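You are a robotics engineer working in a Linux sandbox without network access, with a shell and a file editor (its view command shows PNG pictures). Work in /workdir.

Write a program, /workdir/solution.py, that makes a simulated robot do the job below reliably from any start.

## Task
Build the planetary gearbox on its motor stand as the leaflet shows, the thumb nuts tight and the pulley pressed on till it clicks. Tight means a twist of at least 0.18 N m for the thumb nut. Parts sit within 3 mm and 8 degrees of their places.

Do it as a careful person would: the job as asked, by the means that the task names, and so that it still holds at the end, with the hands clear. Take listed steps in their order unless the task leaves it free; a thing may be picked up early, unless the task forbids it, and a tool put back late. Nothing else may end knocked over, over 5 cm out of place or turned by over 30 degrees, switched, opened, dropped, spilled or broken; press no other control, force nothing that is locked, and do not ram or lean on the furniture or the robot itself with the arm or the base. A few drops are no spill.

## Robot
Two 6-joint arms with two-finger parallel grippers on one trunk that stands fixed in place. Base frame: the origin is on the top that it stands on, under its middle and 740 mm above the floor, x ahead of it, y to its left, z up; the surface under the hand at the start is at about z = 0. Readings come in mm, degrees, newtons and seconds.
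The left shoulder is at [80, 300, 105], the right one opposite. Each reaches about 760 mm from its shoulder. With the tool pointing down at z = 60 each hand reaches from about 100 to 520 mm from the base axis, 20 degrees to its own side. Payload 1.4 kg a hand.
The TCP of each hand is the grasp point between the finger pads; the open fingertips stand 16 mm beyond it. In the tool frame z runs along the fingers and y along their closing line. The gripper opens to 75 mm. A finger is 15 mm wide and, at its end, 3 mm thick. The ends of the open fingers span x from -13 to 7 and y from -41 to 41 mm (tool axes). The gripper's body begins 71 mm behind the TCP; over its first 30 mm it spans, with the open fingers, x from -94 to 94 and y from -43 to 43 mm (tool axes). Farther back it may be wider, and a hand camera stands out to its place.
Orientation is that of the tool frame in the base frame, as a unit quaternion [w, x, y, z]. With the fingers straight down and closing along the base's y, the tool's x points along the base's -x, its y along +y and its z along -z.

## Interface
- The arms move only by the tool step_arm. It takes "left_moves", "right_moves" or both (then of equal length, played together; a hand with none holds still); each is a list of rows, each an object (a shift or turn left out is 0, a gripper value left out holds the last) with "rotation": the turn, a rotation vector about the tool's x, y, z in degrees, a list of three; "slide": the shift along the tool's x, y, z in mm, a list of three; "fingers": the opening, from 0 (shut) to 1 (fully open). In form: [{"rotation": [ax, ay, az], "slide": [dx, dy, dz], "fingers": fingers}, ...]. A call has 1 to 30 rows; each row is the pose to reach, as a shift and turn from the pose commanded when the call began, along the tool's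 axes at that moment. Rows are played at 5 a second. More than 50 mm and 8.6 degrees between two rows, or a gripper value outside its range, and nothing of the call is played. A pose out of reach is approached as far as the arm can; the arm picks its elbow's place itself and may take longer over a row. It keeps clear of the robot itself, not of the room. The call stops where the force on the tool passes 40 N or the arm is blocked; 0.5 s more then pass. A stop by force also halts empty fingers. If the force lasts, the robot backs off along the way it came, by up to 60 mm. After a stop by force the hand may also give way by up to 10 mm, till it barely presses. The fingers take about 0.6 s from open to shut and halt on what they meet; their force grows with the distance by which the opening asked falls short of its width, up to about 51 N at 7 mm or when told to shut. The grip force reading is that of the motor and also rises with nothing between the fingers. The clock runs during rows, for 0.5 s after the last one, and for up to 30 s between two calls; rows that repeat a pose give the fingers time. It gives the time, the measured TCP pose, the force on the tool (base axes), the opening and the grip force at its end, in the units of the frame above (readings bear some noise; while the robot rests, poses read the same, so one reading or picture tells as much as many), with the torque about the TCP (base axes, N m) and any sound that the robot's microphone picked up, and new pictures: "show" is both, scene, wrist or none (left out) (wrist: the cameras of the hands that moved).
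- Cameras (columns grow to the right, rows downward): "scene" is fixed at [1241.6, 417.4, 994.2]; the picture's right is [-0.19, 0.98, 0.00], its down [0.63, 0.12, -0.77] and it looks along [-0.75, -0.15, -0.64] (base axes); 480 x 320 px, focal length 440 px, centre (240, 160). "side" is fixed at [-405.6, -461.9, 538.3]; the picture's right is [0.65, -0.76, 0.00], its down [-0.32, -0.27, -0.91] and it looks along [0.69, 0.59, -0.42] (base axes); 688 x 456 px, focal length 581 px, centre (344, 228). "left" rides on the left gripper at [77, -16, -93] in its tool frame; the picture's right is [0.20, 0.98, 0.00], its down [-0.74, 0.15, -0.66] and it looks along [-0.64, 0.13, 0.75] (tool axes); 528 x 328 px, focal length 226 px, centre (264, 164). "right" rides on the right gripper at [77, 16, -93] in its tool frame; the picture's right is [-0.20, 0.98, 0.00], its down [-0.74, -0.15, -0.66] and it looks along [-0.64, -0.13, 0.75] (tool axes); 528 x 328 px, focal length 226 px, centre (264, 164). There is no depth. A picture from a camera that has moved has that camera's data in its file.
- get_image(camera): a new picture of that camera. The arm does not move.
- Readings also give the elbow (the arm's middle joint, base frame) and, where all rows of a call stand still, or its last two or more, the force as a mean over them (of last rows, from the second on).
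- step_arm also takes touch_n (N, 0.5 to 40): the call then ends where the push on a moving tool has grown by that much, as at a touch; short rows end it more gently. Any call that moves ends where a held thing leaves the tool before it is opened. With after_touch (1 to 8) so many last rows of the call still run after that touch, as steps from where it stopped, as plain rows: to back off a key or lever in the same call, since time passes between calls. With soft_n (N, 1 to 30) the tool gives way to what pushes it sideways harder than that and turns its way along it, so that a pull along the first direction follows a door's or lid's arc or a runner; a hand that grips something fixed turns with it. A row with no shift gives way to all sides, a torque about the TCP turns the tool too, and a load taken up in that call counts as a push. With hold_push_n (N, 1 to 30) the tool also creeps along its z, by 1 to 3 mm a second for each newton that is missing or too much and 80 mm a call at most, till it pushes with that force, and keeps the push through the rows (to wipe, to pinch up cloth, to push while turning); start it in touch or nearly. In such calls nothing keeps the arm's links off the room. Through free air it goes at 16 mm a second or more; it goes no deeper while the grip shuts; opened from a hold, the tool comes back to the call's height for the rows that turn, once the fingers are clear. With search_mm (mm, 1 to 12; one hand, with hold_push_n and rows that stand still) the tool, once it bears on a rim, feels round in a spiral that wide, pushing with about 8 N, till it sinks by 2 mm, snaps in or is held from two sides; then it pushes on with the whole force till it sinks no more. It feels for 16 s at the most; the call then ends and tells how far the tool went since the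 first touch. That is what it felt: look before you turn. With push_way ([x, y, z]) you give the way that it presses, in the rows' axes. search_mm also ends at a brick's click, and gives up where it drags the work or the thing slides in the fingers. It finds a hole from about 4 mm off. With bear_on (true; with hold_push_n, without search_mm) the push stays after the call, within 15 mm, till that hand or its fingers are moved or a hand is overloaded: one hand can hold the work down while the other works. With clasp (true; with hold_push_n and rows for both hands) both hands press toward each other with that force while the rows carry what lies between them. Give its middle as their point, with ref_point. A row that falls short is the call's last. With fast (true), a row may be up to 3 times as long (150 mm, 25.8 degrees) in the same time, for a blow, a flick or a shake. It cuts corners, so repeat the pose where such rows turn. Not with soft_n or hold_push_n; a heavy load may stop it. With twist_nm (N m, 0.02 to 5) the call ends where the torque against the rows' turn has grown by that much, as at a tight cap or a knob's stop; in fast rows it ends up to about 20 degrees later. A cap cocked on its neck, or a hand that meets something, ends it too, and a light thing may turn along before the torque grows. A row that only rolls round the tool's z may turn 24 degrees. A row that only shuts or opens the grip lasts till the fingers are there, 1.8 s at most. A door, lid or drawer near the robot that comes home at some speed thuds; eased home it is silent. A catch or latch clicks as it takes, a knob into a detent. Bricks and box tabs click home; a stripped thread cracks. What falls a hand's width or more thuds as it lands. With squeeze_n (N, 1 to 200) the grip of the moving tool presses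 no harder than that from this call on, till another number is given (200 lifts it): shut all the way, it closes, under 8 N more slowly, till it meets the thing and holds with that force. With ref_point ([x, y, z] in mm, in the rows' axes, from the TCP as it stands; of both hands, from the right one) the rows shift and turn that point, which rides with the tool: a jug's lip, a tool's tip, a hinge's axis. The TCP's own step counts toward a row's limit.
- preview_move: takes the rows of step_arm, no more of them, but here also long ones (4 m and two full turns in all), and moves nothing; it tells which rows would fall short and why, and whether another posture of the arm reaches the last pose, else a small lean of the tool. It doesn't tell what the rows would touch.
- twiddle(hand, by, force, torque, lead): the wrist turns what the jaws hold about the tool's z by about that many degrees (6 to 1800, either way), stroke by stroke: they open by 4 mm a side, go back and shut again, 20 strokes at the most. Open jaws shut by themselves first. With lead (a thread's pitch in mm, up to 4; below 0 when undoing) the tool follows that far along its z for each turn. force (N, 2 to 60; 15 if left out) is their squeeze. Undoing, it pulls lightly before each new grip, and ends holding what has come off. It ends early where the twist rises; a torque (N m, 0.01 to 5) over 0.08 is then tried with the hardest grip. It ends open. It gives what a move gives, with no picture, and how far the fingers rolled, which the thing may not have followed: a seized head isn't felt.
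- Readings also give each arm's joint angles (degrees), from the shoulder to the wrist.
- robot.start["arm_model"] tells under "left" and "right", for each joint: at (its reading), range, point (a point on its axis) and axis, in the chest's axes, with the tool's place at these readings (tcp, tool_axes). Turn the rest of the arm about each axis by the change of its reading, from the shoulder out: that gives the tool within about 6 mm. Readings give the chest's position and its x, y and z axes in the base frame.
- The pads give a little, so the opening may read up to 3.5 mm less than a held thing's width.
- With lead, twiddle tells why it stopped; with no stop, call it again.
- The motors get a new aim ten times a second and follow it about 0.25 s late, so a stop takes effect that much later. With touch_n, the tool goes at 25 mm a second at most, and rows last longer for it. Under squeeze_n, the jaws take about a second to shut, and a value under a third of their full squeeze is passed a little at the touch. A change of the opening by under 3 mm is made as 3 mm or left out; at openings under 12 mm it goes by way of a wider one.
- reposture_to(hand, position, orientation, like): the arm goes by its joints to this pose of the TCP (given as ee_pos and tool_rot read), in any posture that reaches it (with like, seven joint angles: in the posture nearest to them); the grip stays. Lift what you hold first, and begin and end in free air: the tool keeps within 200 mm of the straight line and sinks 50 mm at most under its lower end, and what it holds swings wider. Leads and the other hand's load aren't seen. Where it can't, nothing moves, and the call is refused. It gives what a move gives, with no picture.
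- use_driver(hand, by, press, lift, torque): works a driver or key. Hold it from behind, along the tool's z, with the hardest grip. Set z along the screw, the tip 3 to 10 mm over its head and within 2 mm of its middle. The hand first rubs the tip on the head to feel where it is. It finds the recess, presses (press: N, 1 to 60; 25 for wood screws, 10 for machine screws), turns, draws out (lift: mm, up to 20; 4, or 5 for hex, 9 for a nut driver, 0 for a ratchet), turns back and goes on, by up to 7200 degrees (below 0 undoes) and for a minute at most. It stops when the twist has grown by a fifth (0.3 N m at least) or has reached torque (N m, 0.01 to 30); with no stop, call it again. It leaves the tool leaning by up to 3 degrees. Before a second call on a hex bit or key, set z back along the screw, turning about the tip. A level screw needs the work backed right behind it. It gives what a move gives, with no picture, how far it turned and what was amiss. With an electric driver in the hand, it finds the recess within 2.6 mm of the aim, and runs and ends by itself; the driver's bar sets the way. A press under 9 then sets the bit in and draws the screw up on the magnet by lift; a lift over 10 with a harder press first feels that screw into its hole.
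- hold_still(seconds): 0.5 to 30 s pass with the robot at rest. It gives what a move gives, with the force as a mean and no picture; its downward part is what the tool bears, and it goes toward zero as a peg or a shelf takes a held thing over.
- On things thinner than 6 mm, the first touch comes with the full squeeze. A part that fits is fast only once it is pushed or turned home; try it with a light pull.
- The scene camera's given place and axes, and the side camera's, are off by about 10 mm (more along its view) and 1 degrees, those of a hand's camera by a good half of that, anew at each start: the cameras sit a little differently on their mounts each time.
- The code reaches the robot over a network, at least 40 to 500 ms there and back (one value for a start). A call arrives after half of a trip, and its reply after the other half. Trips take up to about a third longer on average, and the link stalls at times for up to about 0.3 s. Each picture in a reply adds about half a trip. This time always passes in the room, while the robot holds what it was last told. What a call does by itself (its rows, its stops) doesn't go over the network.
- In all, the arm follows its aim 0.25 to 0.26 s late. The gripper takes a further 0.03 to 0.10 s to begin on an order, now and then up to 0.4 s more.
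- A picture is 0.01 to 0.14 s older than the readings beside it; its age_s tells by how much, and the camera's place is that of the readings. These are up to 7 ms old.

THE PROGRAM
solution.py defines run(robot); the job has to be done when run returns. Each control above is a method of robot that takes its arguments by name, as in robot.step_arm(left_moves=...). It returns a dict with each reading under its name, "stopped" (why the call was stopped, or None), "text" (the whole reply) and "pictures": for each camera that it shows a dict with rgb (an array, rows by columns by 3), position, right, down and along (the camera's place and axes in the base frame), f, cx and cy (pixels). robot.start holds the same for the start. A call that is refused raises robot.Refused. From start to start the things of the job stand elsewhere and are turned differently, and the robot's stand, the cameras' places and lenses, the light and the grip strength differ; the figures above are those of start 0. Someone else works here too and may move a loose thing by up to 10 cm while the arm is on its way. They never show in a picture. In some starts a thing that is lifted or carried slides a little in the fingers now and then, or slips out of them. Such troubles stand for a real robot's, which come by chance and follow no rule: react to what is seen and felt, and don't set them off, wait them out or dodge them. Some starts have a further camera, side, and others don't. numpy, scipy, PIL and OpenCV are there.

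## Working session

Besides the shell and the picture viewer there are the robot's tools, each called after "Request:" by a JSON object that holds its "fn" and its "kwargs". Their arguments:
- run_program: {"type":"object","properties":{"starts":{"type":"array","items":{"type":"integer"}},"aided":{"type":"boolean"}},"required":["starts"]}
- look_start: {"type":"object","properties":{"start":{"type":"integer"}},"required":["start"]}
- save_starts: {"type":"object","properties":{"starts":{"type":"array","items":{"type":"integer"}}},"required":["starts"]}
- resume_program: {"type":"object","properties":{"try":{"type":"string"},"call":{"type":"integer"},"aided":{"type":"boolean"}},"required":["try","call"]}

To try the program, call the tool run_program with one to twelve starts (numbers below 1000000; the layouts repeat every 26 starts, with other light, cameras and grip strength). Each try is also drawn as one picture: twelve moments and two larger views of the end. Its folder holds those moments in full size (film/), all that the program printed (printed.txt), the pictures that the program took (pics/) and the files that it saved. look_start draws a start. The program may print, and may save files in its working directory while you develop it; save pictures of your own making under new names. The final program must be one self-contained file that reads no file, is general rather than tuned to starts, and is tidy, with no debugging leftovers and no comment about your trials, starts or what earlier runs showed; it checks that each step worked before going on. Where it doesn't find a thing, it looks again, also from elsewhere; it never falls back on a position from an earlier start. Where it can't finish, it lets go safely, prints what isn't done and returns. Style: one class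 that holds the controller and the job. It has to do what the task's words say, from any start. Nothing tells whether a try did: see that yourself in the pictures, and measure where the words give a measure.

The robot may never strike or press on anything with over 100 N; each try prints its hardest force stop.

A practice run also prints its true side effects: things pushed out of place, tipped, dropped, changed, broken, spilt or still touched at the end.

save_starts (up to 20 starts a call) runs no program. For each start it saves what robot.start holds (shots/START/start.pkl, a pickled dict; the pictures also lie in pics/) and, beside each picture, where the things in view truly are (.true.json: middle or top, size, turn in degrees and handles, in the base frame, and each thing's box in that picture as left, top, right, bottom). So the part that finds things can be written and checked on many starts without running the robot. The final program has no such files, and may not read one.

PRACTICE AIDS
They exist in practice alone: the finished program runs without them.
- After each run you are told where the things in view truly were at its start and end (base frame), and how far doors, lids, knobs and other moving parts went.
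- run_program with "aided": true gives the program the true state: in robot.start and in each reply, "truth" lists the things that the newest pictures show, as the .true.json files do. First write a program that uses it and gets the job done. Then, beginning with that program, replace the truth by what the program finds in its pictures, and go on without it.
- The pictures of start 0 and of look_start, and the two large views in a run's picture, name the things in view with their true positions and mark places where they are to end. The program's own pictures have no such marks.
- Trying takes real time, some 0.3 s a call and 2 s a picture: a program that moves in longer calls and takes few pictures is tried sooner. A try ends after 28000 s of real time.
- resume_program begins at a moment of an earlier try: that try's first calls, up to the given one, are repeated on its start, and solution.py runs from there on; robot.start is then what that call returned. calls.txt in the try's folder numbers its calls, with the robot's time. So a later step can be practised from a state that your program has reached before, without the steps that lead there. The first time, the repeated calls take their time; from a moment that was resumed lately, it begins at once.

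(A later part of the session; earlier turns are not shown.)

```bash
cd /workdir && ls runs/036_start30 | head -40; head -c 1500 runs/036_start30/calls.txt; echo; awk '/strokes right/{f=1} f' runs/036_start29/printed.txt | cut -c1-260 | sed -n 22,90p
```

```text
calls.txt
ck_01.pkl
ck_02.pkl
ck_03.pkl
ck_04.pkl
ck_05.pkl
ck_06.pkl
ck_07.pkl
ck_08.pkl
ck_09.pkl
ck_10.pkl
ck_11.pkl
ck_12.pkl
ck_13.pkl
ck_14.pkl
ck_15.pkl
ck_16.pkl
ck_end.pkl
ck_fail1.pkl
ck_fail2.pkl
ck_fail3.pkl
ck_fail4.pkl
ck_survey.pkl
film
film.png
look
pics
printed.txt
solution.py
1 4.9 s step_arm
2 5.0 s get_image
3 8.4 s step_arm
4 8.5 s get_image
5 11.0 s step_arm
6 11.1 s get_image
7 14.5 s step_arm
8 14.5 s get_image
9 22.0 s step_arm
10 22.0 s get_image
11 25.3 s step_arm
12 28.3 s step_arm
13 28.3 s get_image
14 31.9 s step_arm
15 33.3 s step_arm
16 33.4 s get_image
17 36.5 s step_arm
18 36.5 s get_image
19 41.1 s step_arm
20 41.1 s get_image
21 44.2 s step_arm
22 44.3 s get_image
23 47.0 s step_arm
24 47.1 s get_image
25 51.5 s step_arm
26 51.6 s get_image
27 55.3 s step_arm
28 55.4 s get_image
29 58.4 s step_arm
30 61.6 s step_arm
31 61.6 s get_image
32 66.7 s step_arm
33 72.7 s step_arm
34 73.8 s step_arm
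35 73.9 s get_image
36 77.5 s step_arm
37 77.6 s get_image
38 82.0 s step_arm
39 83.5 s step_arm
40 83.5 s get_image
41 85.8 s step_arm
42 92.3 s step_arm
43 93.7 s step_arm
44 93.8 s get_image
45 98.2 s step_arm
46 98.3 s get_image
47 101.5 s step_arm
48 108.1 s step_arm
49 110.5 s step_arm
50 110.5 s get_image
51 111.8 s step_arm
52 112.8 s step_arm
53 115.5 s step_arm
54 115.5 s get_image
55 119.0 s step_arm
56 121.8 s step_arm
57 123.0 s step_arm
58 123.1 s get_image
59 126.9 s step_arm
60 127.0 s get_image
61 131.2 s step_arm
62 132.6 s step_arm
63 132.7 s get_image
64 135.2 s step_arm
65 139.2 s step_arm
66 141.2 s step_arm
67 141.2 s get_image
68 146.3 s step_arm
69 147.2 s step_arm
70 148.2 s step_arm
71 150.6 s step_arm
72 150.6 s get_image
73 154.4 s step_arm
74 157.8 s step_arm
75 158.9 s step_arm
76 159.0 s get_image
77 162.4 s s
    #472 stroke 0 [-0.2 -0.5  0.3]  true [([203.0, -173.0, 61.0], -39.0, 0)]
   look 159 BAD ['planet 0.07 c1.00 s0 e0.2 x1.4']
    #474 stroke 220 [-0.6  0.6  0.5]  true [([203.0, -173.0, 61.0], -39.0, 0)]
   look 160 BAD ['planet 0.08 c1.00 s0 e0.2 x1.4']
    #476 stroke 0 [ 1.   0.1 -0.1]  true [([203.0, -173.0, 61.0], -39.0, 0)]
   look 161 BAD ['planet 0.10 c1.00 s0 e0.2 x1.4']
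    #478 stroke 220 [-0.8  1.1  0.3]  true [([203.0, -173.0, 61.0], -39.0, 0)]
   look 162 BAD ['planet 0.09 c1.00 s0 e0.2 x1.4']
    #480 stroke 0 [0.3 0.7 0.2]  true [([203.0, -173.0, 61.0], -39.0, 0)]
   look 163 BAD ['planet 0.12 c1.00 s0 e0.2 x1.5']
    #482 stroke 220 [ 0.3 -1.3  0.3]  true [([203.0, -173.0, 61.0], -39.0, 0)]
   look 164 BAD ['planet 0.07 c1.00 s0 e0.2 x1.4']
    #484 stroke 0 [ 0.9  0.7 -0.2]  true [([203.0, -173.0, 61.0], -39.0, 0)]
   look 165 BAD ['planet 0.10 c1.00 s0 e0.2 x1.5']
    #486 stroke 220 [-1.1  1.5 -0.5]  true [([203.0, -174.0, 61.0], -42.0, 0)]
    #493 twists [0.0, 0.32, 0.38, 0.44]  true [([203.0, -174.0, 61.0], -42.0, 0)]
  TRUE stand [ 210.8  -181.03] 138.0 carr(-0.4 -0.2 79.0 y-58 t0) sun(-0.1 -0.2 61.0 y4 t0) plan(14.0 26.0 61.0 y11 t0) plan(16.2 -25.8 61.0 y-15 t0) plan(-30.6 -0.7 84.0 y-13 t0) ring(0.0 -0.0 56.0 y0 t0) gear(-0.2 0.3 75.0 y-58 t0) carr(-0.4 -0.3 56.0 y-59 t
== 15 call 496 t=1062 real 3217 cpu 118
  grasp nut right at [282. 111.] cost 1.8 tilt 10 direct True q [61. 48. 56. 67. 89.  0.]
    #503 down [ 0.67 -0.1  -0.12  0.19  0.12 -0.06] 
    width 24.2 inhand [ 0.3   0.36  0.73  0.01  0.13 -0.35]
    #511 line up [ 0.44 -0.09 13.59 -0.02 -0.17 -0.05] 
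    #512 sink 5.6 [-0.23  0.32  6.09  0.33 -0.08  0.02] 
    #513 sink 3.0 [ 0.16  0.22  6.03  0.46 -0.26  0.01] 
    #514 seen [-0.08  0.53  6.04  0.45 -0.19  0.16] 
    #518 free [-0.22  0.43  5.91  0.37 -0.05  0.06] 
    #518 strokes right tilt 0 span 240  
   look 174 BAD ['planet 0.29 c1.00 s1 e0.2 x1.2']
    #524 stroke 0 [ 0.4 -0.8  1.3]  true [([203.0, -174.0, 61.0], -41.0, 0)]
    #526 stroke 240 [-0.9  1.7  1.3]  true [([203.0, -174.0, 61.0], -41.0, 0)]
    #528 stroke 0 [0.2 0.1 0.6]  true [([203.0, -174.0, 61.0], -41.0, 0)]
    #530 stroke 240 [-0.4  0.6  1.2]  true [([203.0, -174.0, 61.0], -41.0, 0)]
    #532 stroke 0 [-0.5  0.4  0.1]  true [([203.0, -174.0, 61.0], -41.0, 0)]
    #534 stroke 240 [-0.3 -0.3 -0.5]  true [([203.0, -174.0, 61.0], -41.0, 0)]
    #536 stroke 0 [ 1.1 -0.1 -0.2]  true [([203.0, -174.0, 61.0], -41.0, 0)]
    #538 stroke 240 [-0.6  1.2 -0.3]  true [([203.0, -174.0, 61.0], -41.0, 0)]
    #540 stroke 0 [-0.5 -0.1  1. ]  true [([203.0, -174.0, 61.0], -41.0, 0)]
    #542 stroke 240 [-0.6 -0.2  0.7]  true [([203.0, -174.0, 61.0], -41.0, 0)]
    #544 stroke 0 [ 0.5 -0.4  0.1]  true [([203.0, -174.0, 61.0], -41.0, 0)]
    #546 stroke 240 [-0.   0.6  0.6]  true [([203.0, -174.0, 61.0], -41.0, 0)]
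    #548 stroke 0 [-0.6  0.2 -0.4]  true [([203.0, -174.0, 61.0], -41.0, 0)]
    #550 stroke 240 [-0.2 -0.1 -0.2]  true [([203.0, -174.0, 61.0], -41.0, 0)]
    #552 stroke 0 [0.4 0.4 0.3]  true [([203.0, -174.0, 61.0], -41.0, 0)]
    #554 stroke 240 [-0.3  0.9 -0.3]  true [([203.0, -174.0, 61.0], -41.0, 0)]
    #556 stroke 0 [-1.1 -0.5 -0.7]  true [([203.0, -174.0, 61.0], -41.0, 0)]
    #558 stroke 240 [-0.1 -0.7  0.1]  true [([202.0, -174.0, 61.0], -41.0, 0)]
    #560 stroke 0 [-0.1 -0.9 -0.2]  true [([202.0, -174.0, 61.0], -41.0, 0)]
   #561 t=1195 step_arm {'stopped': 'stopped in row 12 (right hand): the held thing left the tool; the commanded pose is now the measured one', 'stopped in row 12 (right hand)': 'the held thing left the tool; the commanded pose is now the measured one'}
  TRUE stand [ 215.03 -179.8 ] 132.0 carr(0.3 -0.2 79.0 y-60 t0) sun(-0.1 0.2 61.0 y2 t0) plan(14.8 25.7 61.0 y10 t0) plan(15.4 -25.9 61.0 y14 t0) plan(-29.1 -0.7 84.0 y15 t1) ring(0.6 -0.0 56.0 y-0 t0) gear(-0.1 0.4 75.0 y-59 t0) carr(0.3 -0.1 56.0 y-59 t0) p
== fail4 call 561 t=1195 real 4133 cpu 129
Step 16 (nut): the stroke round the nut was stopped: stopped in row 12 (right hand): the held thing left the tool; the commanded pose is now the measured one.
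   look 194 BAD ['output plate 0.09 c1.00 s0 e0.3 x1.1', 'nut 0.06 c1.00 s1 e1.0 x1.4']
    #564 strokes right tilt 0 span 235  
   look 195 BAD ['cover 0.70 c1.00 s49 e0.9 x1.3', 'planet 0.12 c1.00 s1 e0.3 x1.3', 'nut 0.11 c0.76 s3 e1.0 x1.4', 'nut 0.14 c0.61 s0 e1.0 x1.1']
   look 196 BAD ['planet 0.23 c1.00 s3 e0.2 x1.6', 'planet 0.18 c1.00 s2 e0.4 x1.4', 'nut 0.57 c0.98 s118 e1.0 x1.6']
    #570 stroke 0 [-4.2 -2.6  2.3]  true [([208.0, -172.0, 61.0], -48.0, 0)]
   #571 t=1218 step_arm {'stopped': 'stopped in row 13 (right hand): the held thing left the tool; the commanded pose is now the measured one', 'stopped in row 13 (right hand)': 'the held thing left the tool; the commanded pose is now the measured one'}
  TRUE stand [ 217.75 -181.04] 130.0 carr(1.0 -0.1 79.0 y-60 t0) sun(-0.1 -0.2 61.0 y2 t0) plan(15.3 26.0 61.0 y10 t0) plan(16.3 -25.8 61.0 y14 t0) plan(-28.6 0.1 84.0 y15 t1) ring(0.8 -0.5 56.0 y-0 t0) gear(1.0 -0.4 75.0 y60 t0) carr(1.0 0.1 56.0 y-59 t0) pla
== fail5 call 571 t=1218 real 4285 cpu 131
Step 16 (nut): the stroke round the nut was stopped: stopped in row 13 (right hand): the held thing left the tool; the commanded pose is now the measured one.
   look 197 BAD ['cover 0.67 c1.00 s50 e0.5 x1.1', 'planet 0.08 c1.00 s0 e0.3 x1.1', 'nut 0.17 c0.99 s0 e1.0 x1.4', 'nut 0.12 c0.46 s0 e0.3 x1.1']
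    #574 strokes right tilt 0 span 240  
   look 198 BAD ['ring 0.30 c0.93 s9 e0.3 x1.2', 'planet 0.30 c1.00 s1 e0.4 x1.2']
   look 199 BAD ['planet 0.25 c1.00 s4 e0.4 x1.6', 'planet 0.18 c1.00 s0 e0.5 x1.4']
    #580 stroke 0 [-1.7  1.   0.9]  true [([211.0, -173.0, 61.0], -50.0, 0)]
    #582 stroke 240 [-2.4  0.7  0.3]  true [([211.0, -173.0, 61.0], -51.0, 0)]
    #588 twists [0.0, 0.46, 0.41]  true [([211.0, -173.0, 61.0], -51.0, 0)]
   look 201 BAD ['ring 0.24 c0.91 s21 e0.2 x1.4', 'planet 0.29 c1.00 s3 e0.4 x1.5']
  TRUE stand [ 217.61 -181.16] 129.0 carr(1.8 -0.9 79.0 y-59 t0) sun(-0.1 -0.4 61.0 y3 t0) plan(15.6 25.4 61.0 y11 t0) plan(16.8 -25.7 61.0 y-15 t0) plan(-28.5 -0.5 84.0 y-14 t1) ring(0.9 -0.7 56.0 y0 t0) gear(1.0 -0.6 75.0 y-59 t0) carr(1.0 -0.2 56.0 y-59 t0)
```

```bash
cd /workdir && awk '/strokes left tilt 10 span 220/{f=1} f' runs/036_start30/printed.txt | grep -v "head pan" | cut -c1-260 | sed -n 18,70p
```

```text
    #625 stroke 220 [ 0.2  0.4 -0.6]  true [([250.0, 209.0, 61.0], 35.0, 0)]
    #627 stroke 0 [-1.   0.3  0.7]  true [([250.0, 209.0, 61.0], 35.0, 0)]
    #629 stroke 220 [0.6 0.7 0.7]  true [([250.0, 209.0, 61.0], 35.0, 0)]
    #631 stroke 0 [ 0.1  0.1 -0.6]  true [([250.0, 209.0, 61.0], 35.0, 0)]
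    #633 stroke 220 [-1.1 -1.7 -0.5]  true [([250.0, 209.0, 61.0], 35.0, 0)]
    #635 stroke 0 [-0.6 -1.5  0.1]  true [([250.0, 209.0, 61.0], 35.0, 0)]
   look 215 BAD ['cover 0.20 c0.96 s3 e0.5 x1.2', 'nut 0.19 c0.96 s7 e1.0 x1.6', 'nut 0.05 c0.00 s0 e0.4 x1.1']
    #637 stroke 220 [9.1 3.9 0.9]  true [([243.0, 206.0, 61.0], 18.0, 0)]
    #650 twists [0.0, 0.24, 0.33, 0.25, 0.22, 0.28, 0.28, 0.22, 0.32, 0.31]  true [([198.0, 239.0, 62.0], -29.0, 1)]
   look 216 BAD ['cover 0.13 c0.64 s4 e0.6 x1.4', 'ring 0.14 c1.00 s6 e0.2 x1.2', 'output plate 0.18 c0.81 s1 e0.2 x1.3']
  TRUE stand [207.18 232.91] 151.0 carr(-0.4 0.2 79.0 y-59 t0) sun(0.2 0.0 61.0 y6 t0) plan(15.6 -25.7 84.0 y12 t0) plan(-30.2 -0.8 61.0 y10 t0) plan(14.3 26.1 84.0 y14 t0) ring(0.2 -0.8 56.0 y-1 t0) gear(0.9 0.3 75.0 y-58 t0) carr(0.1 -0.6 56.0 y-59 t0) plan(
== 16 call 653 t=1285 real 4340 cpu 132
    #661 settle [ 0.55 -1.48  0.12  0.18 -0.16  0.3 ] 
  grasp nut left at [ 273. -122.] cost 1.9 tilt 0 direct True q [ 67.  50.  52.  77.  86. -80.]
    width 23.6 inhand [ 0.03 -0.09  1.35 -0.22 -0.03 -0.29]
   look 221 BAD ['cover 0.10 c0.48 s1 e0.8 x1.3', 'output plate 0.12 c0.47 s1 e0.3 x1.3', 'planet 0.15 c1.00 s8 e0.2 x1.3', 'planet 0.05 c0.00 s0 e0.2 x1.1', 'nut 0.05 c0.00 s0 e1.0 x1.1']
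   look 222 BAD ['cover 0.09 c0.47 s1 e0.8 x1.4', 'output plate 0.10 c0.48 s1 e0.3 x1.3', 'planet 0.11 c1.00 s3 e0.2 x1.4', 'nut 0.04 c0.00 s0 e1.0 x1.1']
    #671 line up [ 0.27  0.52 14.99  0.06  0.26  0.04] 
   look 223 BAD ['cover 0.10 c0.47 s1 e0.8 x1.4', 'ring 0.12 c1.00 s4 e0.2 x1.1', 'output plate 0.12 c0.49 s0 e0.3 x1.3', 'nut 0.06 c0.00 s1 e1.0 x1.1']
    #673 line up [-0.16  0.2  15.35 -0.06  0.1  -0.18] 
    #674 sink 7.0 [-1.27 -0.7  13.46 -0.8   0.9  -0.06] 
    #675 wriggle [-0.18 -0.73 13.53  0.07  0.27 -0.74] 
    #676 wriggle [-0.54  0.82 13.63 -0.02 -0.09 -0.84] 
    #677 wriggle [-1.11  0.86 13.63  0.48  0.3  -0.73] 
   look 224 BAD ['cover 0.09 c0.46 s2 e0.8 x1.4', 'ring 0.18 c1.00 s4 e0.2 x1.2', 'output plate 0.11 c0.48 s3 e0.3 x1.3', 'planet 0.10 c1.00 s4 e0.2 x1.4', 'nut 0.06 c0.00 s0 e1.0 x1.1']
    #678 seen [-0.87  0.81 13.6   0.49  0.25 -1.  ] 
   look 225 BAD ['cover 0.09 c0.47 s2 e0.8 x1.4', 'output plate 0.10 c0.45 s1 e0.3 x1.3', 'planet 0.17 c1.00 s5 e0.2 x1.4', 'nut 0.04 c0.00 s0 e1.0 x1.1']
    #680 line up [ 0.06 -0.55 15.03 -0.11 -0.04 -0.12] 
   look 226 BAD ['cover 0.09 c0.45 s2 e0.8 x1.4', 'output plate 0.12 c0.48 s1 e0.3 x1.3', 'planet 0.20 c1.00 s5 e0.2 x1.4', 'nut 0.06 c0.00 s2 e1.0 x1.1']
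    #682 line up [-0.32  0.03 15.22  0.09  0.12 -0.36] 
    #683 sink 7.0 [-1.62  0.24 13.3  -0.66  0.91  0.02] 
    #684 wriggle [-0.51 -0.16 13.41 -0.1   0.21 -0.5 ] 
    #685 wriggle [-0.3   0.38 13.25 -0.17 -0.17 -1.27] 
    #686 wriggle [ 1.27  1.07 13.46 -0.12 -0.32 -0.75] 
   look 227 BAD ['cover 0.09 c0.46 s1 e0.7 x1.4', 'output plate 0.11 c0.50 s1 e0.3 x1.3', 'planet 0.11 c1.00 s5 e0.2 x1.4', 'nut 0.04 c0.00 s1 e1.0 x1.1']
    #687 seen [ 1.64  1.   13.49 -0.08 -0.35 -1.18] 
   look 228 BAD ['cover 0.10 c0.44 s5 e0.8 x1.4', 'output plate 0.14 c0.49 s2 e0.3 x1.3', 'planet 0.10 c1.00 s2 e0.2 x1.4', 'nut 0.05 c0.00 s1 e1.0 x1.1']
    #689 line up [ 1.05  0.33 14.62  0.04 -0.08 -0.24] 
   look 229 BAD ['cover 0.10 c0.49 s1 e0.8 x1.4', 'output plate 0.10 c0.49 s1 e0.3 x1.3', 'planet 0.09 c1.00 s3 e0.2 x1.4', 'nut 0.07 c0.00 s2 e1.0 x1.1']
    #691 line up [-0.72 -0.31 15.68  0.03  0.14  0.05] 
   look 230 BAD ['cover 0.09 c0.43 s3 e0.8 x1.4', 'output plate 0.12 c0.49 s0 e0.3 x1.3', 'planet 0.10 c1.00 s1 e0.2 x1.4', 'nut 0.07 c0.00 s1 e1.0 x1.1']
    #693 line up [-0.25  0.26 15.34  0.01 -0.1  -0.21] 
    #694 sink 7.0 [-0.56 -0.78 13.48 -0.93  0.79  0.06] 
    #695 wriggle [-0.8  -1.06 13.37 -0.32  0.18 -0.71] 
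    #696 wriggle [-0.15  0.75 13.55 -0.18 -0.03 -0.71] 
    #697 wriggle [-0.79  0.65 13.62 -0.23  0.12 -0.55] 
   look 231 BAD ['cover 0.09 c0.47 s4 e0.8 x1.4', 'output plate 0.13 c0.49 s3 e0.3 x1.3', 'planet 0.09 c1.00 s1 e0.3 x1.4', 'nut 0.05 c0.00 s1 e1.0 x1.1']
    #698 seen [-0.68  0.75 13.59 -0.2   0.13 -0.53] 
  TRUE stand [207.18 232.91] 151.0 carr(-0.4 0.2 79.0 y-59 t0) sun(0.2 0.0 61.0 y6 t0) plan(15.6 -25.7 84.0 y12 t0) plan(-30.2 -0.8 61.0 y10 t0) plan(14.3 26.1 84.0 y14 t0) ring(0.2 -0.8 56.0 y-1 t0) gear(0.9 0.3 75.0 y-58 t0) carr(0.1 -0.6 56.0 y-59 t0) plan(
== fail1 call 698 t=1418 real 5505 cpu 141
Step 17 (nut): the nut does not go into its seat.
   look 232 BAD ['cover 0.09 c0.47 s2 e0.8 x1.3', 'output plate 0.10 c0.48 s0 e0.3 x1.3', 'planet 0.18 c1.00 s4 e0.2 x1.3', 'nut 0.07 c0.00 s0 e1.0 x1.1']
   look 233 BAD ['cover 0.09 c0.49 s1 e0.8 x1.3', 'output plate 0.12 c0.48 s1 e0.3 x1.3', 'nut 0.08 c0.00 s0 e1.0 x1.1']
```

View /workdir/runs/036_start30/look/183.jpg

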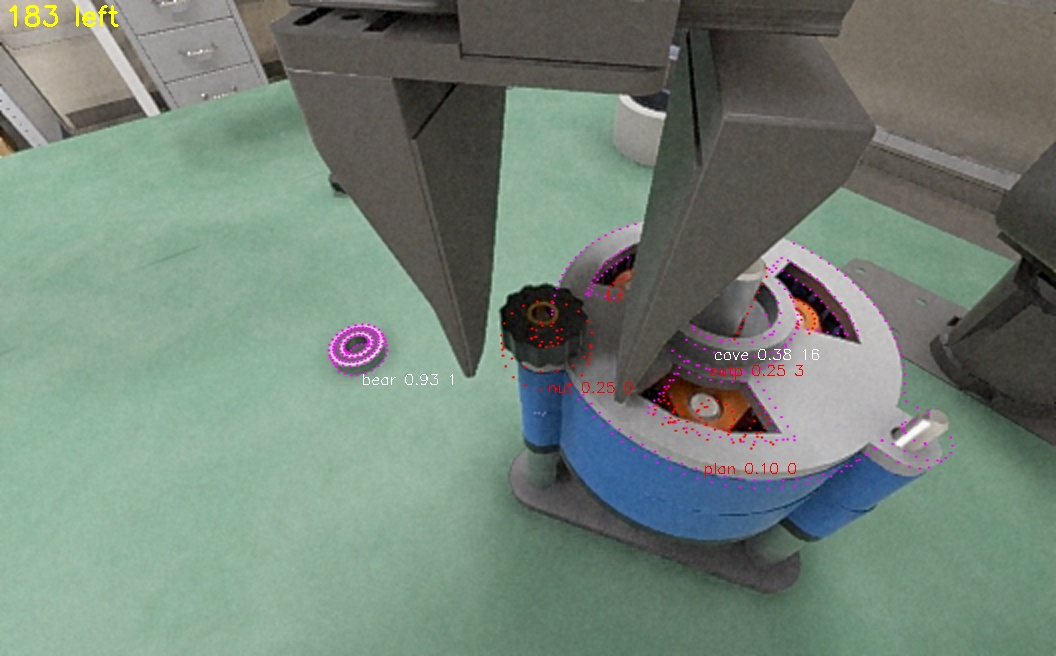

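```bash
cd /workdir && python3 - <<'E'
import re,glob
for d in sorted(glob.glob('runs/036_start*')):
    print(d[-8:],end=': ')
    last=None
    for l in open(d+'/printed.txt'):
        if 'TRUE stand' in l: last=l
        if l.startswith('== ') and last and l[3:5].isdigit():
            c=sorted((float(z),int(y)) for z,y in re.findall(r'carr\([-\d.]+ [-\d.]+ ([-\d.]+) y([-\d]+)',last))
            print(l[3:5]+':'+'/'.join('%d'%((y+120)%120-60) for z,y in c),end=' ')
    print()
E
grep -v "head pan" runs/036_start40/printed.txt | awk '/^== 07/{f=1} /^== 14/{f=0} f' | grep -v BAD | cut -c1-200 | head -120
```

```text
tart2605: 01:1 02:1 03:1 04:1 05:-1 06:0 07:-1 08:0/0 09:0/0 10:0/0 11:0/1 12:0/0 13:0/-1 14:0/-1 15:0/-1 16:0/-1 
tart2610: 
_start27: 01:0 02:0 03:-2 04:-3 05:0 06:0 07:0 08:0/0 09:-1/-2 10:-1/-1 11:-1/0 12:-1/0 13:-1/0 14:-2/-1 15:-1/0 16:-2/0 17:-1/0 18:-1/0 19:-1/0 
_start29: 01:0 02:0 03:0 04:2 05:1 06:1 07:0 08:0/-1 09:1/0 10:1/1 11:1/1 12:1/2 13:1/1 14:1/1 15:1/2 16:1/1 17:0/0 18:1/0 19:1/1 
_start30: 01:1 02:1 03:1 04:1 05:4 06:2 07:2 08:2/-1 09:2/-1 10:2/1 11:1/2 12:2/2 13:2/2 14:2/2 15:2/2 16:1/1 
_start33: 01:0 02:1 03:5 04:0 05:4 06:3 07:2 08:2/-1 09:2/0 10:2/1 11:2/1 12:2/1 13:2/1 14:2/1 15:2/1 16:2/1 17:2/1 18:2/2 19:2/1 
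_start34: 01:0 02:1 03:2 04:4 05:3 06:3 07:2 08:2/1 09:2/1 10:2/2 
_start39: 01:0 02:2 03:4 04:1 05:3 06:2 07:2 08:1/0 09:1/1 10:1/2 11:1/0 12:1/0 13:1/1 14:1/1 15:1/1 16:1/1 17:1/1 18:2/0 19:2/0 
_start40: 01:1 02:2 03:0 04:3 05:3 06:12 07:12 08:12/0 09:12/4 10:13/7 11:13/7 12:14/6 13:14/7 14:14/7 15:14/7 16:14/6 17:14/7 
_start45: 01:-1 02:-1 03:0 04:-3 05:-2 06:-1 07:-2 08:-2/0 09:-1/0 10:-1/0 11:0/2 12:0/1 13:0/1 14:0/1 15:1/1 16:1/1 17:0/1 18:1/1 19:1/2 
_start47: 01:0 02:1 03:1 04:-1 05:-1 06:0 07:0 08:0/1 09:0/0 10:-1/0 11:-2/-2 12:-2/-1 13:-2/-2 14:-2/-1 15:-2/-1 16:-2/-1 17:-3/-2 18:-2/-1 19:-2/0 
== 07 call 240 t=518 real 660 cpu 56
  grasp carrier left at [475. 540.] cost 2.5 tilt 10 direct True q [-29.  48.  53.  74. 100.  69.]
    #247 down [ 1.21  0.25  2.23 -0.14  0.06 -0.02] 
    width 60.5 inhand [ 0.11 -0.08  2.89 -0.13 -0.25 -0.3 ]
    #255 line up [ 0.04  1.55 20.86  0.27 -0.02 -0.06] true [ 0.06  2.22 19.7   0.1 ]
    #257 line up [-0.03  0.33 22.39  0.04  0.07  0.15] true [ 0.04  0.8  21.7   0.1 ]
    #258 sink 14.0 [-0.22  0.35 14.32 -0.13 -0.12  0.02] 
    #259 sink 6.3 [ 0.88 -0.66  6.78 -0.09 -0.01 -0.04] 
    #260 sink -1.2 [-0.75  0.2   0.3  -0.12 -0.13 -0.  ] 
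    #261 sink -3.0 [-0.16 -0.37  0.27 -0.34 -0.05  0.08] 
    #262 seen [-0.37 -0.47  0.63 -0.41  0.06 -0.05] true [ 0.02 -0.61 -0.3   0.1 ]
    #266 free [-0.73 -0.55  0.93 -0.16  0.18 -0.16] true [ 0.02 -0.61 -0.3   0.1 ]
  TRUE stand [384.81 229.54] -14.0 carr(0.2 0.1 56.0 y-48 t0) sun(0.3 -0.5 61.0 y-7 t0) plan(9.5 28.6 61.0 y-13 t0) gear(-0.3 -0.0 75.0 y-48 t0) carr(0.2 -0.3 79.0 y-60 t0) plan(-29.0 -6.8 61.0 y-12 t
== 08 call 266 t=573 real 737 cpu 60
  grasp planet left at [ 86. -82.] cost 1.2 tilt 0 direct True q [80. 29. 88. 62. 90. 75.]
    width 32.8 inhand [-0.67  0.82 -1.02  0.01 -0.02 -0.02]
    #281 line up [ 0.96 -0.   21.03  0.15  0.04  0.18] true [ 0.21 -0.23 22.7  -0.28]
    #283 line up [ 0.93 -0.59 21.53 -0.05 -0.11  0.14] true [ 0.21 -0.23 22.7  -0.28]
    #285 line up [-0.21  0.03 22.2  -0.15  0.05  0.03] true [-0.79 -0.21 23.7  -0.28]
    #286 sink 13.7 [ 0.05  0.24 14.38 -0.16 -0.21  0.03] 
    #287 sink 6.4 [ 0.12 -0.86 12.45 -0.81  0.13  0.03] 
    #288 wriggle [ 0.46  1.34  6.09  1.11 -0.54 -0.84] 
    #289 sink -1.9 [ 1.03  1.29 -0.76  0.25 -0.29  0.04] 
    #290 sink -3.0 [ 0.18  1.58 -0.96  0.16 -0.08 -0.12] 
    #291 seen [ 1.08  0.56 -0.18  0.05  0.19 -5.1 ] true [ 0.04  0.72  0.7  -4.28]
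    #295 free [ 0.62  0.44 -0.18 -0.13  0.25 -5.31] true [ 0.04  0.72  0.7  -4.28]
  TRUE stand [384.81 229.54] -14.0 carr(0.4 -0.8 56.0 y-48 t0) sun(0.3 -0.5 61.0 y-7 t0) plan(13.4 25.5 84.0 y-15 t0) plan(9.8 27.6 61.0 y-13 t0) gear(1.1 -1.7 75.0 y-48 t0) carr(1.0 -1.3 79.0 y-56 t0
== 09 call 295 t=640 real 1060 cpu 65
  grasp planet right at [ 378. -243.] cost 8.7 tilt 0 direct False q [ 14.  20. 102.  58.  89. -42.]
    width 32.8 inhand [ 0.74  0.58  0.72  0.05 -0.28 -0.08]
  grasp planet left at [171.  41.] cost 1.2 tilt 0 direct True q [ 59.   7. 117.  55.  90.  77.]
    width 32.8 inhand [ 0.21 -0.01  0.42 -0.06 -0.07 -0.24]
    #328 line up [ 0.23 -0.04 22.16  0.23  0.08 -0.07] true [ 0.11 -0.26 22.7   0.87]
    #329 sink 13.7 [-0.37 -0.77 14.24  0.1  -0.02  0.05] 
    #330 sink 6.2 [ 0.31  0.16  7.43 -0.05 -0.24  0.05] 
    #331 sink -0.6 [ 0.43  0.15 -0.19 -0.03 -0.01  0.05] 
    #332 sink -3.0 [-0.43 -0.92 -0.4  -0.28 -0.22 -0.08] 
    #333 seen [ 0.11 -0.64 -0.19 -0.32 -0.37 -0.03] true [-0.27  0.46  0.7  -2.13]
    #337 free [ 0.29 -0.19 -0.28 -0.5  -0.37 -1.85] true [-0.27  0.46  0.7  -2.13]
  TRUE stand [384.81 229.54] -14.0 carr(0.6 -0.9 56.0 y-47 t0) sun(0.3 -0.5 61.0 y-5 t0) plan(-29.5 -4.8 84.0 y-15 t0) plan(12.2 26.2 84.0 y-14 t0) plan(9.5 28.6 61.0 y-12 t0) gear(0.8 -0.8 75.0 y-47 
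== 10 call 337 t=724 real 1251 cpu 69
  grasp planet right at [576. -22.] cost 12.6 tilt 30 direct False q [29. 60. 37. 54. 94. 14.]
    width 32.8 inhand [-0.04 -0.17  1.79  0.01 -0.02 -0.01]
  grasp planet left at [140.  40.] cost 0.9 tilt 0 direct True q [ 67.   9. 115.  55.  90.  55.]
    width 32.8 inhand [ 0.69 -0.32  0.32 -0.22 -0.17  0.08]
    #370 line up [ 0.12  0.4  22.74 -0.05  0.03 -0.14] true [ 1.02  0.31 23.7  -0.25]
    #371 sink 13.7 [ 0.11  1.19 14.43  0.11 -0.03 -0.04] 
    #372 sink 6.4 [ 1.23  0.42  7.12 -0.04 -0.22  0.22] 
    #373 sink -0.9 [0.02 0.21 0.01 0.08 0.08 0.29] 
    #374 sink -3.0 [-0.3   0.43 -0.39 -0.22  0.19 -0.12] 
    #375 seen [-0.41 -0.11 -0.42 -0.25  0.31 -0.05] true [ 0.5  -0.55  0.7  -0.25]
    #379 free [-0.5  -0.19 -0.61 -0.21  0.34 -0.62] true [ 0.5  -0.55  0.7  -0.25]
  TRUE stand [384.81 229.54] -14.0 carr(0.6 -0.9 56.0 y-47 t0) sun(0.3 -0.5 61.0 y-5 t0) plan(-29.5 -4.8 84.0 y-14 t0) plan(12.2 26.2 84.0 y-14 t0) plan(9.5 28.6 61.0 y-13 t0) gear(0.8 -0.8 75.0 y-47 
== 11 call 379 t=807 real 1457 cpu 73
  grasp ring left at [433. 397.] cost 1.9 tilt 10 direct True q [ -8.  18. 101.  53.  84. -36.]
    width 9.0 inhand [-0.36 -0.72  0.22 -0.25  0.03 -0.21]
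    #393 line up [-0.31  0.8  42.64  0.38  0.01 -0.4 ] true [-0.75  0.35 42.5  -1.  ]
    #395 line up [-0.26 -0.54 44.22 -0.16  0.08 -0.16] true [-1.03 -0.61 43.5  -1.  ]
    #396 sink 36.2 [-0.85 -1.8  42.16 -0.84  0.52  0.05] 
    #397 wriggle [ 0.06  1.04 39.63  0.43 -0.28  0.08] 
    #398 sink 31.6 [ 0.82  0.12 32.37  0.12 -0.12  0.3 ] 
    #399 sink 24.4 [ 0.33 -0.01 25.2   0.15  0.24  0.27] 
    #400 sink 17.2 [ 0.78 -0.4  17.75  0.21  0.1   0.39] 
    #401 sink 9.8 [ 0.95 -0.71 13.25 -0.37  0.22  0.4 ] 
    #402 wriggle [ 0.58  0.41 12.56  0.14 -0.03  0.06] 
    #403 sink 4.6 [ 0.54 -0.19  9.45 -0.33  0.33  0.39] 
    #404 wriggle [ 0.07  0.61  6.79  0.49 -0.07 -0.07] 
    #405 sink -1.2 [ 0.46  0.2   5.06 -0.44  0.38  0.39] 
    #406 wriggle [ 0.29  0.75  3.13  0.74 -0.05 -0.08] 
    #407 wriggle [ 0.33  0.85  1.23  0.74 -0.05 -0.08] 
    #408 sink -3.0 [ 0.39  0.39  0.78 -0.23  0.01  0.18] 
    #409 seen [ 0.09 -0.48  1.37 -0.22  0.04 -0.22] true [ 1.17 -0.2   0.5  -1.  ]
    #413 free [ 0.3  -0.64  0.26  0.36  0.07 -0.41] true [ 0.89 -1.28  0.5   0.  ]
  TRUE stand [384.81 228.54] -14.0 carr(-0.5 -0.2 56.0 y-46 t0) sun(0.1 0.5 61.0 y-4 t0) plan(-29.5 -4.8 84.0 y-9 t0) plan(12.2 26.2 84.0 y8 t0) plan(8.3 29.3 61.0 y-14 t0) ring(0.7 1.4 81.0 y0 t0) ge
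== 12 call 413 t=903 real 2417 cpu 80
  grasp output plate left at [148. 424.] cost 0.8 tilt 0 direct True q [-60. -18. 135.  62.  92.  23.]
    width 12.9 inhand [-0.27  0.   -0.14  0.09  0.16  0.19]
    #428 line up [-0.43 -0.09  6.74  0.08 -0.06  0.24] true [-0.88 -0.07  7.2   1.  ]
    #429 sink -1.3 [-0.44  0.88  0.31 -0.08  0.1  -0.16] 
    #430 sink -3.0 [-0.25  0.96  0.22  0.18  0.49 -0.16] 
    #431 seen [ 0.    0.19  0.09  0.17  0.47 -0.36] true [0.  0.  0.2 0. ]
    #435 free [ 0.12 -0.05  0.43  0.    0.16  0.05] true [0.  0.  0.2 0. ]
  TRUE stand [384.81 228.54] -14.0 carr(0.4 0.1 56.0 y-46 t0) sun(0.1 0.5 61.0 y-4 t0) plan(-29.5 -4.8 84.0 y-9 t0) plan(12.0 27.2 84.0 y9 t0) plan(8.3 29.3 61.0 y-14 t0) ring(0.7 1.4 81.0 y0 t0) gear
== 13 call 435 t=949 real 2616 cpu 83
  grasp cover left at [346.  61.] cost 0.8 tilt 0 direct True q [ 47.  25.  94.  60.  90. -80.]
    width 39.8 inhand [-0.35  0.26 -0.28  0.09  0.28  0.03]
    #449 line up [ 0.57  0.19 19.75  0.07  0.01 -0.13] true [ 1.45  0.65 19.    0.  ]
    #451 line up [ 0.13  0.21 18.26  0.18  0.05  0.02] true [ 1.17 -0.31 18.    0.  ]
    #452 sink 10.3 [-0.05  0.25 10.43  0.07  0.01  0.02] 
    #453 sink 2.4 [-0.13 -0.05  2.8   0.21 -0.07 -0.23] 
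    #454 sink -3.0 [ 0.05 -0.69  0.29 -0.29  0.02 -0.23] 
    #455 seen [ 0.26 -1.07  0.31 -0.25  0.11 -0.3 ] true [ 1.17 -0.31  0.    0.  ]
    #459 free [ 0.41 -1.13  0.22  0.26  0.   -0.27] true [ 0.89 -1.28  0.    0.  ]
  TRUE stand [384.81 228.54] -14.0 carr(-0.5 -0.2 56.0 y-46 t0) sun(0.1 0.5 61.0 y-4 t0) plan(-29.5 -4.8 84.0 y-9 t0) plan(12.0 27.2 84.0 y9 t0) plan(8.3 29.3 61.0 y-14 t0) ring(0.7 1.4 81.0 y0 t0) ge
```

```bash
cd /workdir && grep -v "head pan" runs/036_start40/printed.txt | awk '/^== 05/{f=1} /^== 07/{f=0} f' | cut -c1-330 | head -60; cat start0/pics/000_scene.json | head -40; ls start0 shots | head -30
```

```text
== 05 call 185 t=390 real 433 cpu 42
  grasp ring left at [285. 387.] cost 2.1 tilt 10 direct True q [-11. -14. 133.  54.  84. -42.]
    width 9.0 inhand [ 0.21  0.02 -0.01  0.04 -0.   -0.13]
    #199 line up [-1.06  0.91 67.31  0.32  0.11  0.  ] true [-1.71  0.51 67.    0.  ]
    #201 line up [ 0.33  0.73 68.5   0.12  0.07 -0.03] true [ 0.21 -0.04 68.    0.  ]
    #203 line up [-0.09 -0.13 68.46  0.01 -0.1   0.05] true [-0.07 -1.   68.    0.  ]
    #204 sink 60.5 [ 0.34 -0.65 64.64 -0.43  0.08 -0.08] 
    #205 wriggle [-0.38  0.51 59.94  0.76 -0.07 -0.21] 
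    #206 sink 51.9 [-0.31  0.77 51.45 -0.16  0.1   0.04] 
    #207 sink 43.4 [ 0.21  0.15 42.67  0.16 -0.04  0.04] 
    #208 sink 34.7 [ 0.42 -0.06 34.8  -0.01  0.16  0.03] 
    #209 sink 26.8 [-0.33  0.13 26.12  0.26 -0.09 -0.08] 
    #210 sink 18.1 [-0.46  0.13 18.34 -0.   -0.12 -0.18] 
    #211 sink 10.3 [ 0.27  0.11 16.94 -0.68  0.08  0.16] 
    #212 wriggle [-0.66  0.6  13.09  0.35  0.12 -0.09] 
    #213 sink 5.1 [-0.38 -0.18  4.96 -0.12  0.19 -0.08] 
    #214 sink -3.0 [ 0.12 -0.31 -0.24 -0.26  0.15  0.04] 
    #215 seen [ 0.01  0.23 -0.06  0.24 -0.26 -0.14] true [-1.03 -0.72  0.    0.  ]
   look 74 BAD ['stand 0.61 c0.55 s1 e0.2 x1.0']
    #219 free [-0.37  0.29  0.25  0.24  0.03 -0.49] true [-1.03 -0.72  0.    0.  ]
  TRUE stand [384.81 229.54] -14.0 carr(0.2 0.1 56.0 y-48 t0) sun(0.3 -0.5 61.0 y-7 t0) plan(9.5 28.6 61.0 y-11 t0) plan(-29.0 -6.8 61.0 y-12 t0) plan(21.2 -22.1 61.0 y-13 t0) ring(1.1 -0.5 56.0 y0 t0)
== 06 call 219 t=477 real 595 cpu 51
  grasp geared plate left at [220. 263.] cost 0.4 tilt 0 direct True q [ 12. -12. 134.  58.  91.   8.]
    width 32.8 inhand [-0.07  0.03  0.34 -0.14 -0.01 -0.06]
   look 79 BAD ['stand 0.67 c0.54 s1 e0.2 x1.0']
    #233 line up [ 0.02  0.49  6.98  0.24 -0.08  0.16] true [-0.3   0.45  7.2  -0.  ]
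    #234 sink -1.0 [ 0.37 -0.01 -0.27 -0.27 -0.   -0.11] 
    #235 sink -3.0 [ 0.76  0.22 -0.38 -0.24 -0.16  0.04] 
   look 80 BAD ['stand 0.64 c0.48 s1 e0.2 x1.1']
    #236 seen [ 0.54  0.29 -0.31 -0.25 -0.19  0.21] true [-0.3   0.45  0.2  -0.  ]
    #240 free [ 0.46  0.31 -0.    0.01 -0.19  0.17] true [ 0.23 -0.39  0.2  -0.  ]
  TRUE stand [384.81 229.54] -14.0 carr(0.2 0.1 56.0 y-48 t0) sun(0.3 -0.5 61.0 y-7 t0) plan(9.5 28.6 61.0 y-13 t0) gear(0.6 0.2 75.0 y-48 t0) plan(-29.0 -6.8 61.0 y-12 t0) plan(20.2 -22.3 61.0 y-12 t0) ring(1.0 -0.6 56.0 y-1 t0)
{"position": [1241.6, 417.4, 994.2], "right": [-0.1899, 0.9818, 0.0], "down": [0.6308, 0.122, -0.7663], "along": [-0.7523, -0.1455, -0.6425], "f": 439.6, "cx": 240.0, "cy": 160.0, "age_s": 0.063}shots:
0
1
10
11
12
13
14
15
16
17
18
19
2
20
21
22
23
24
25
3
4
5
6
7
8
9

start0:
pics
```

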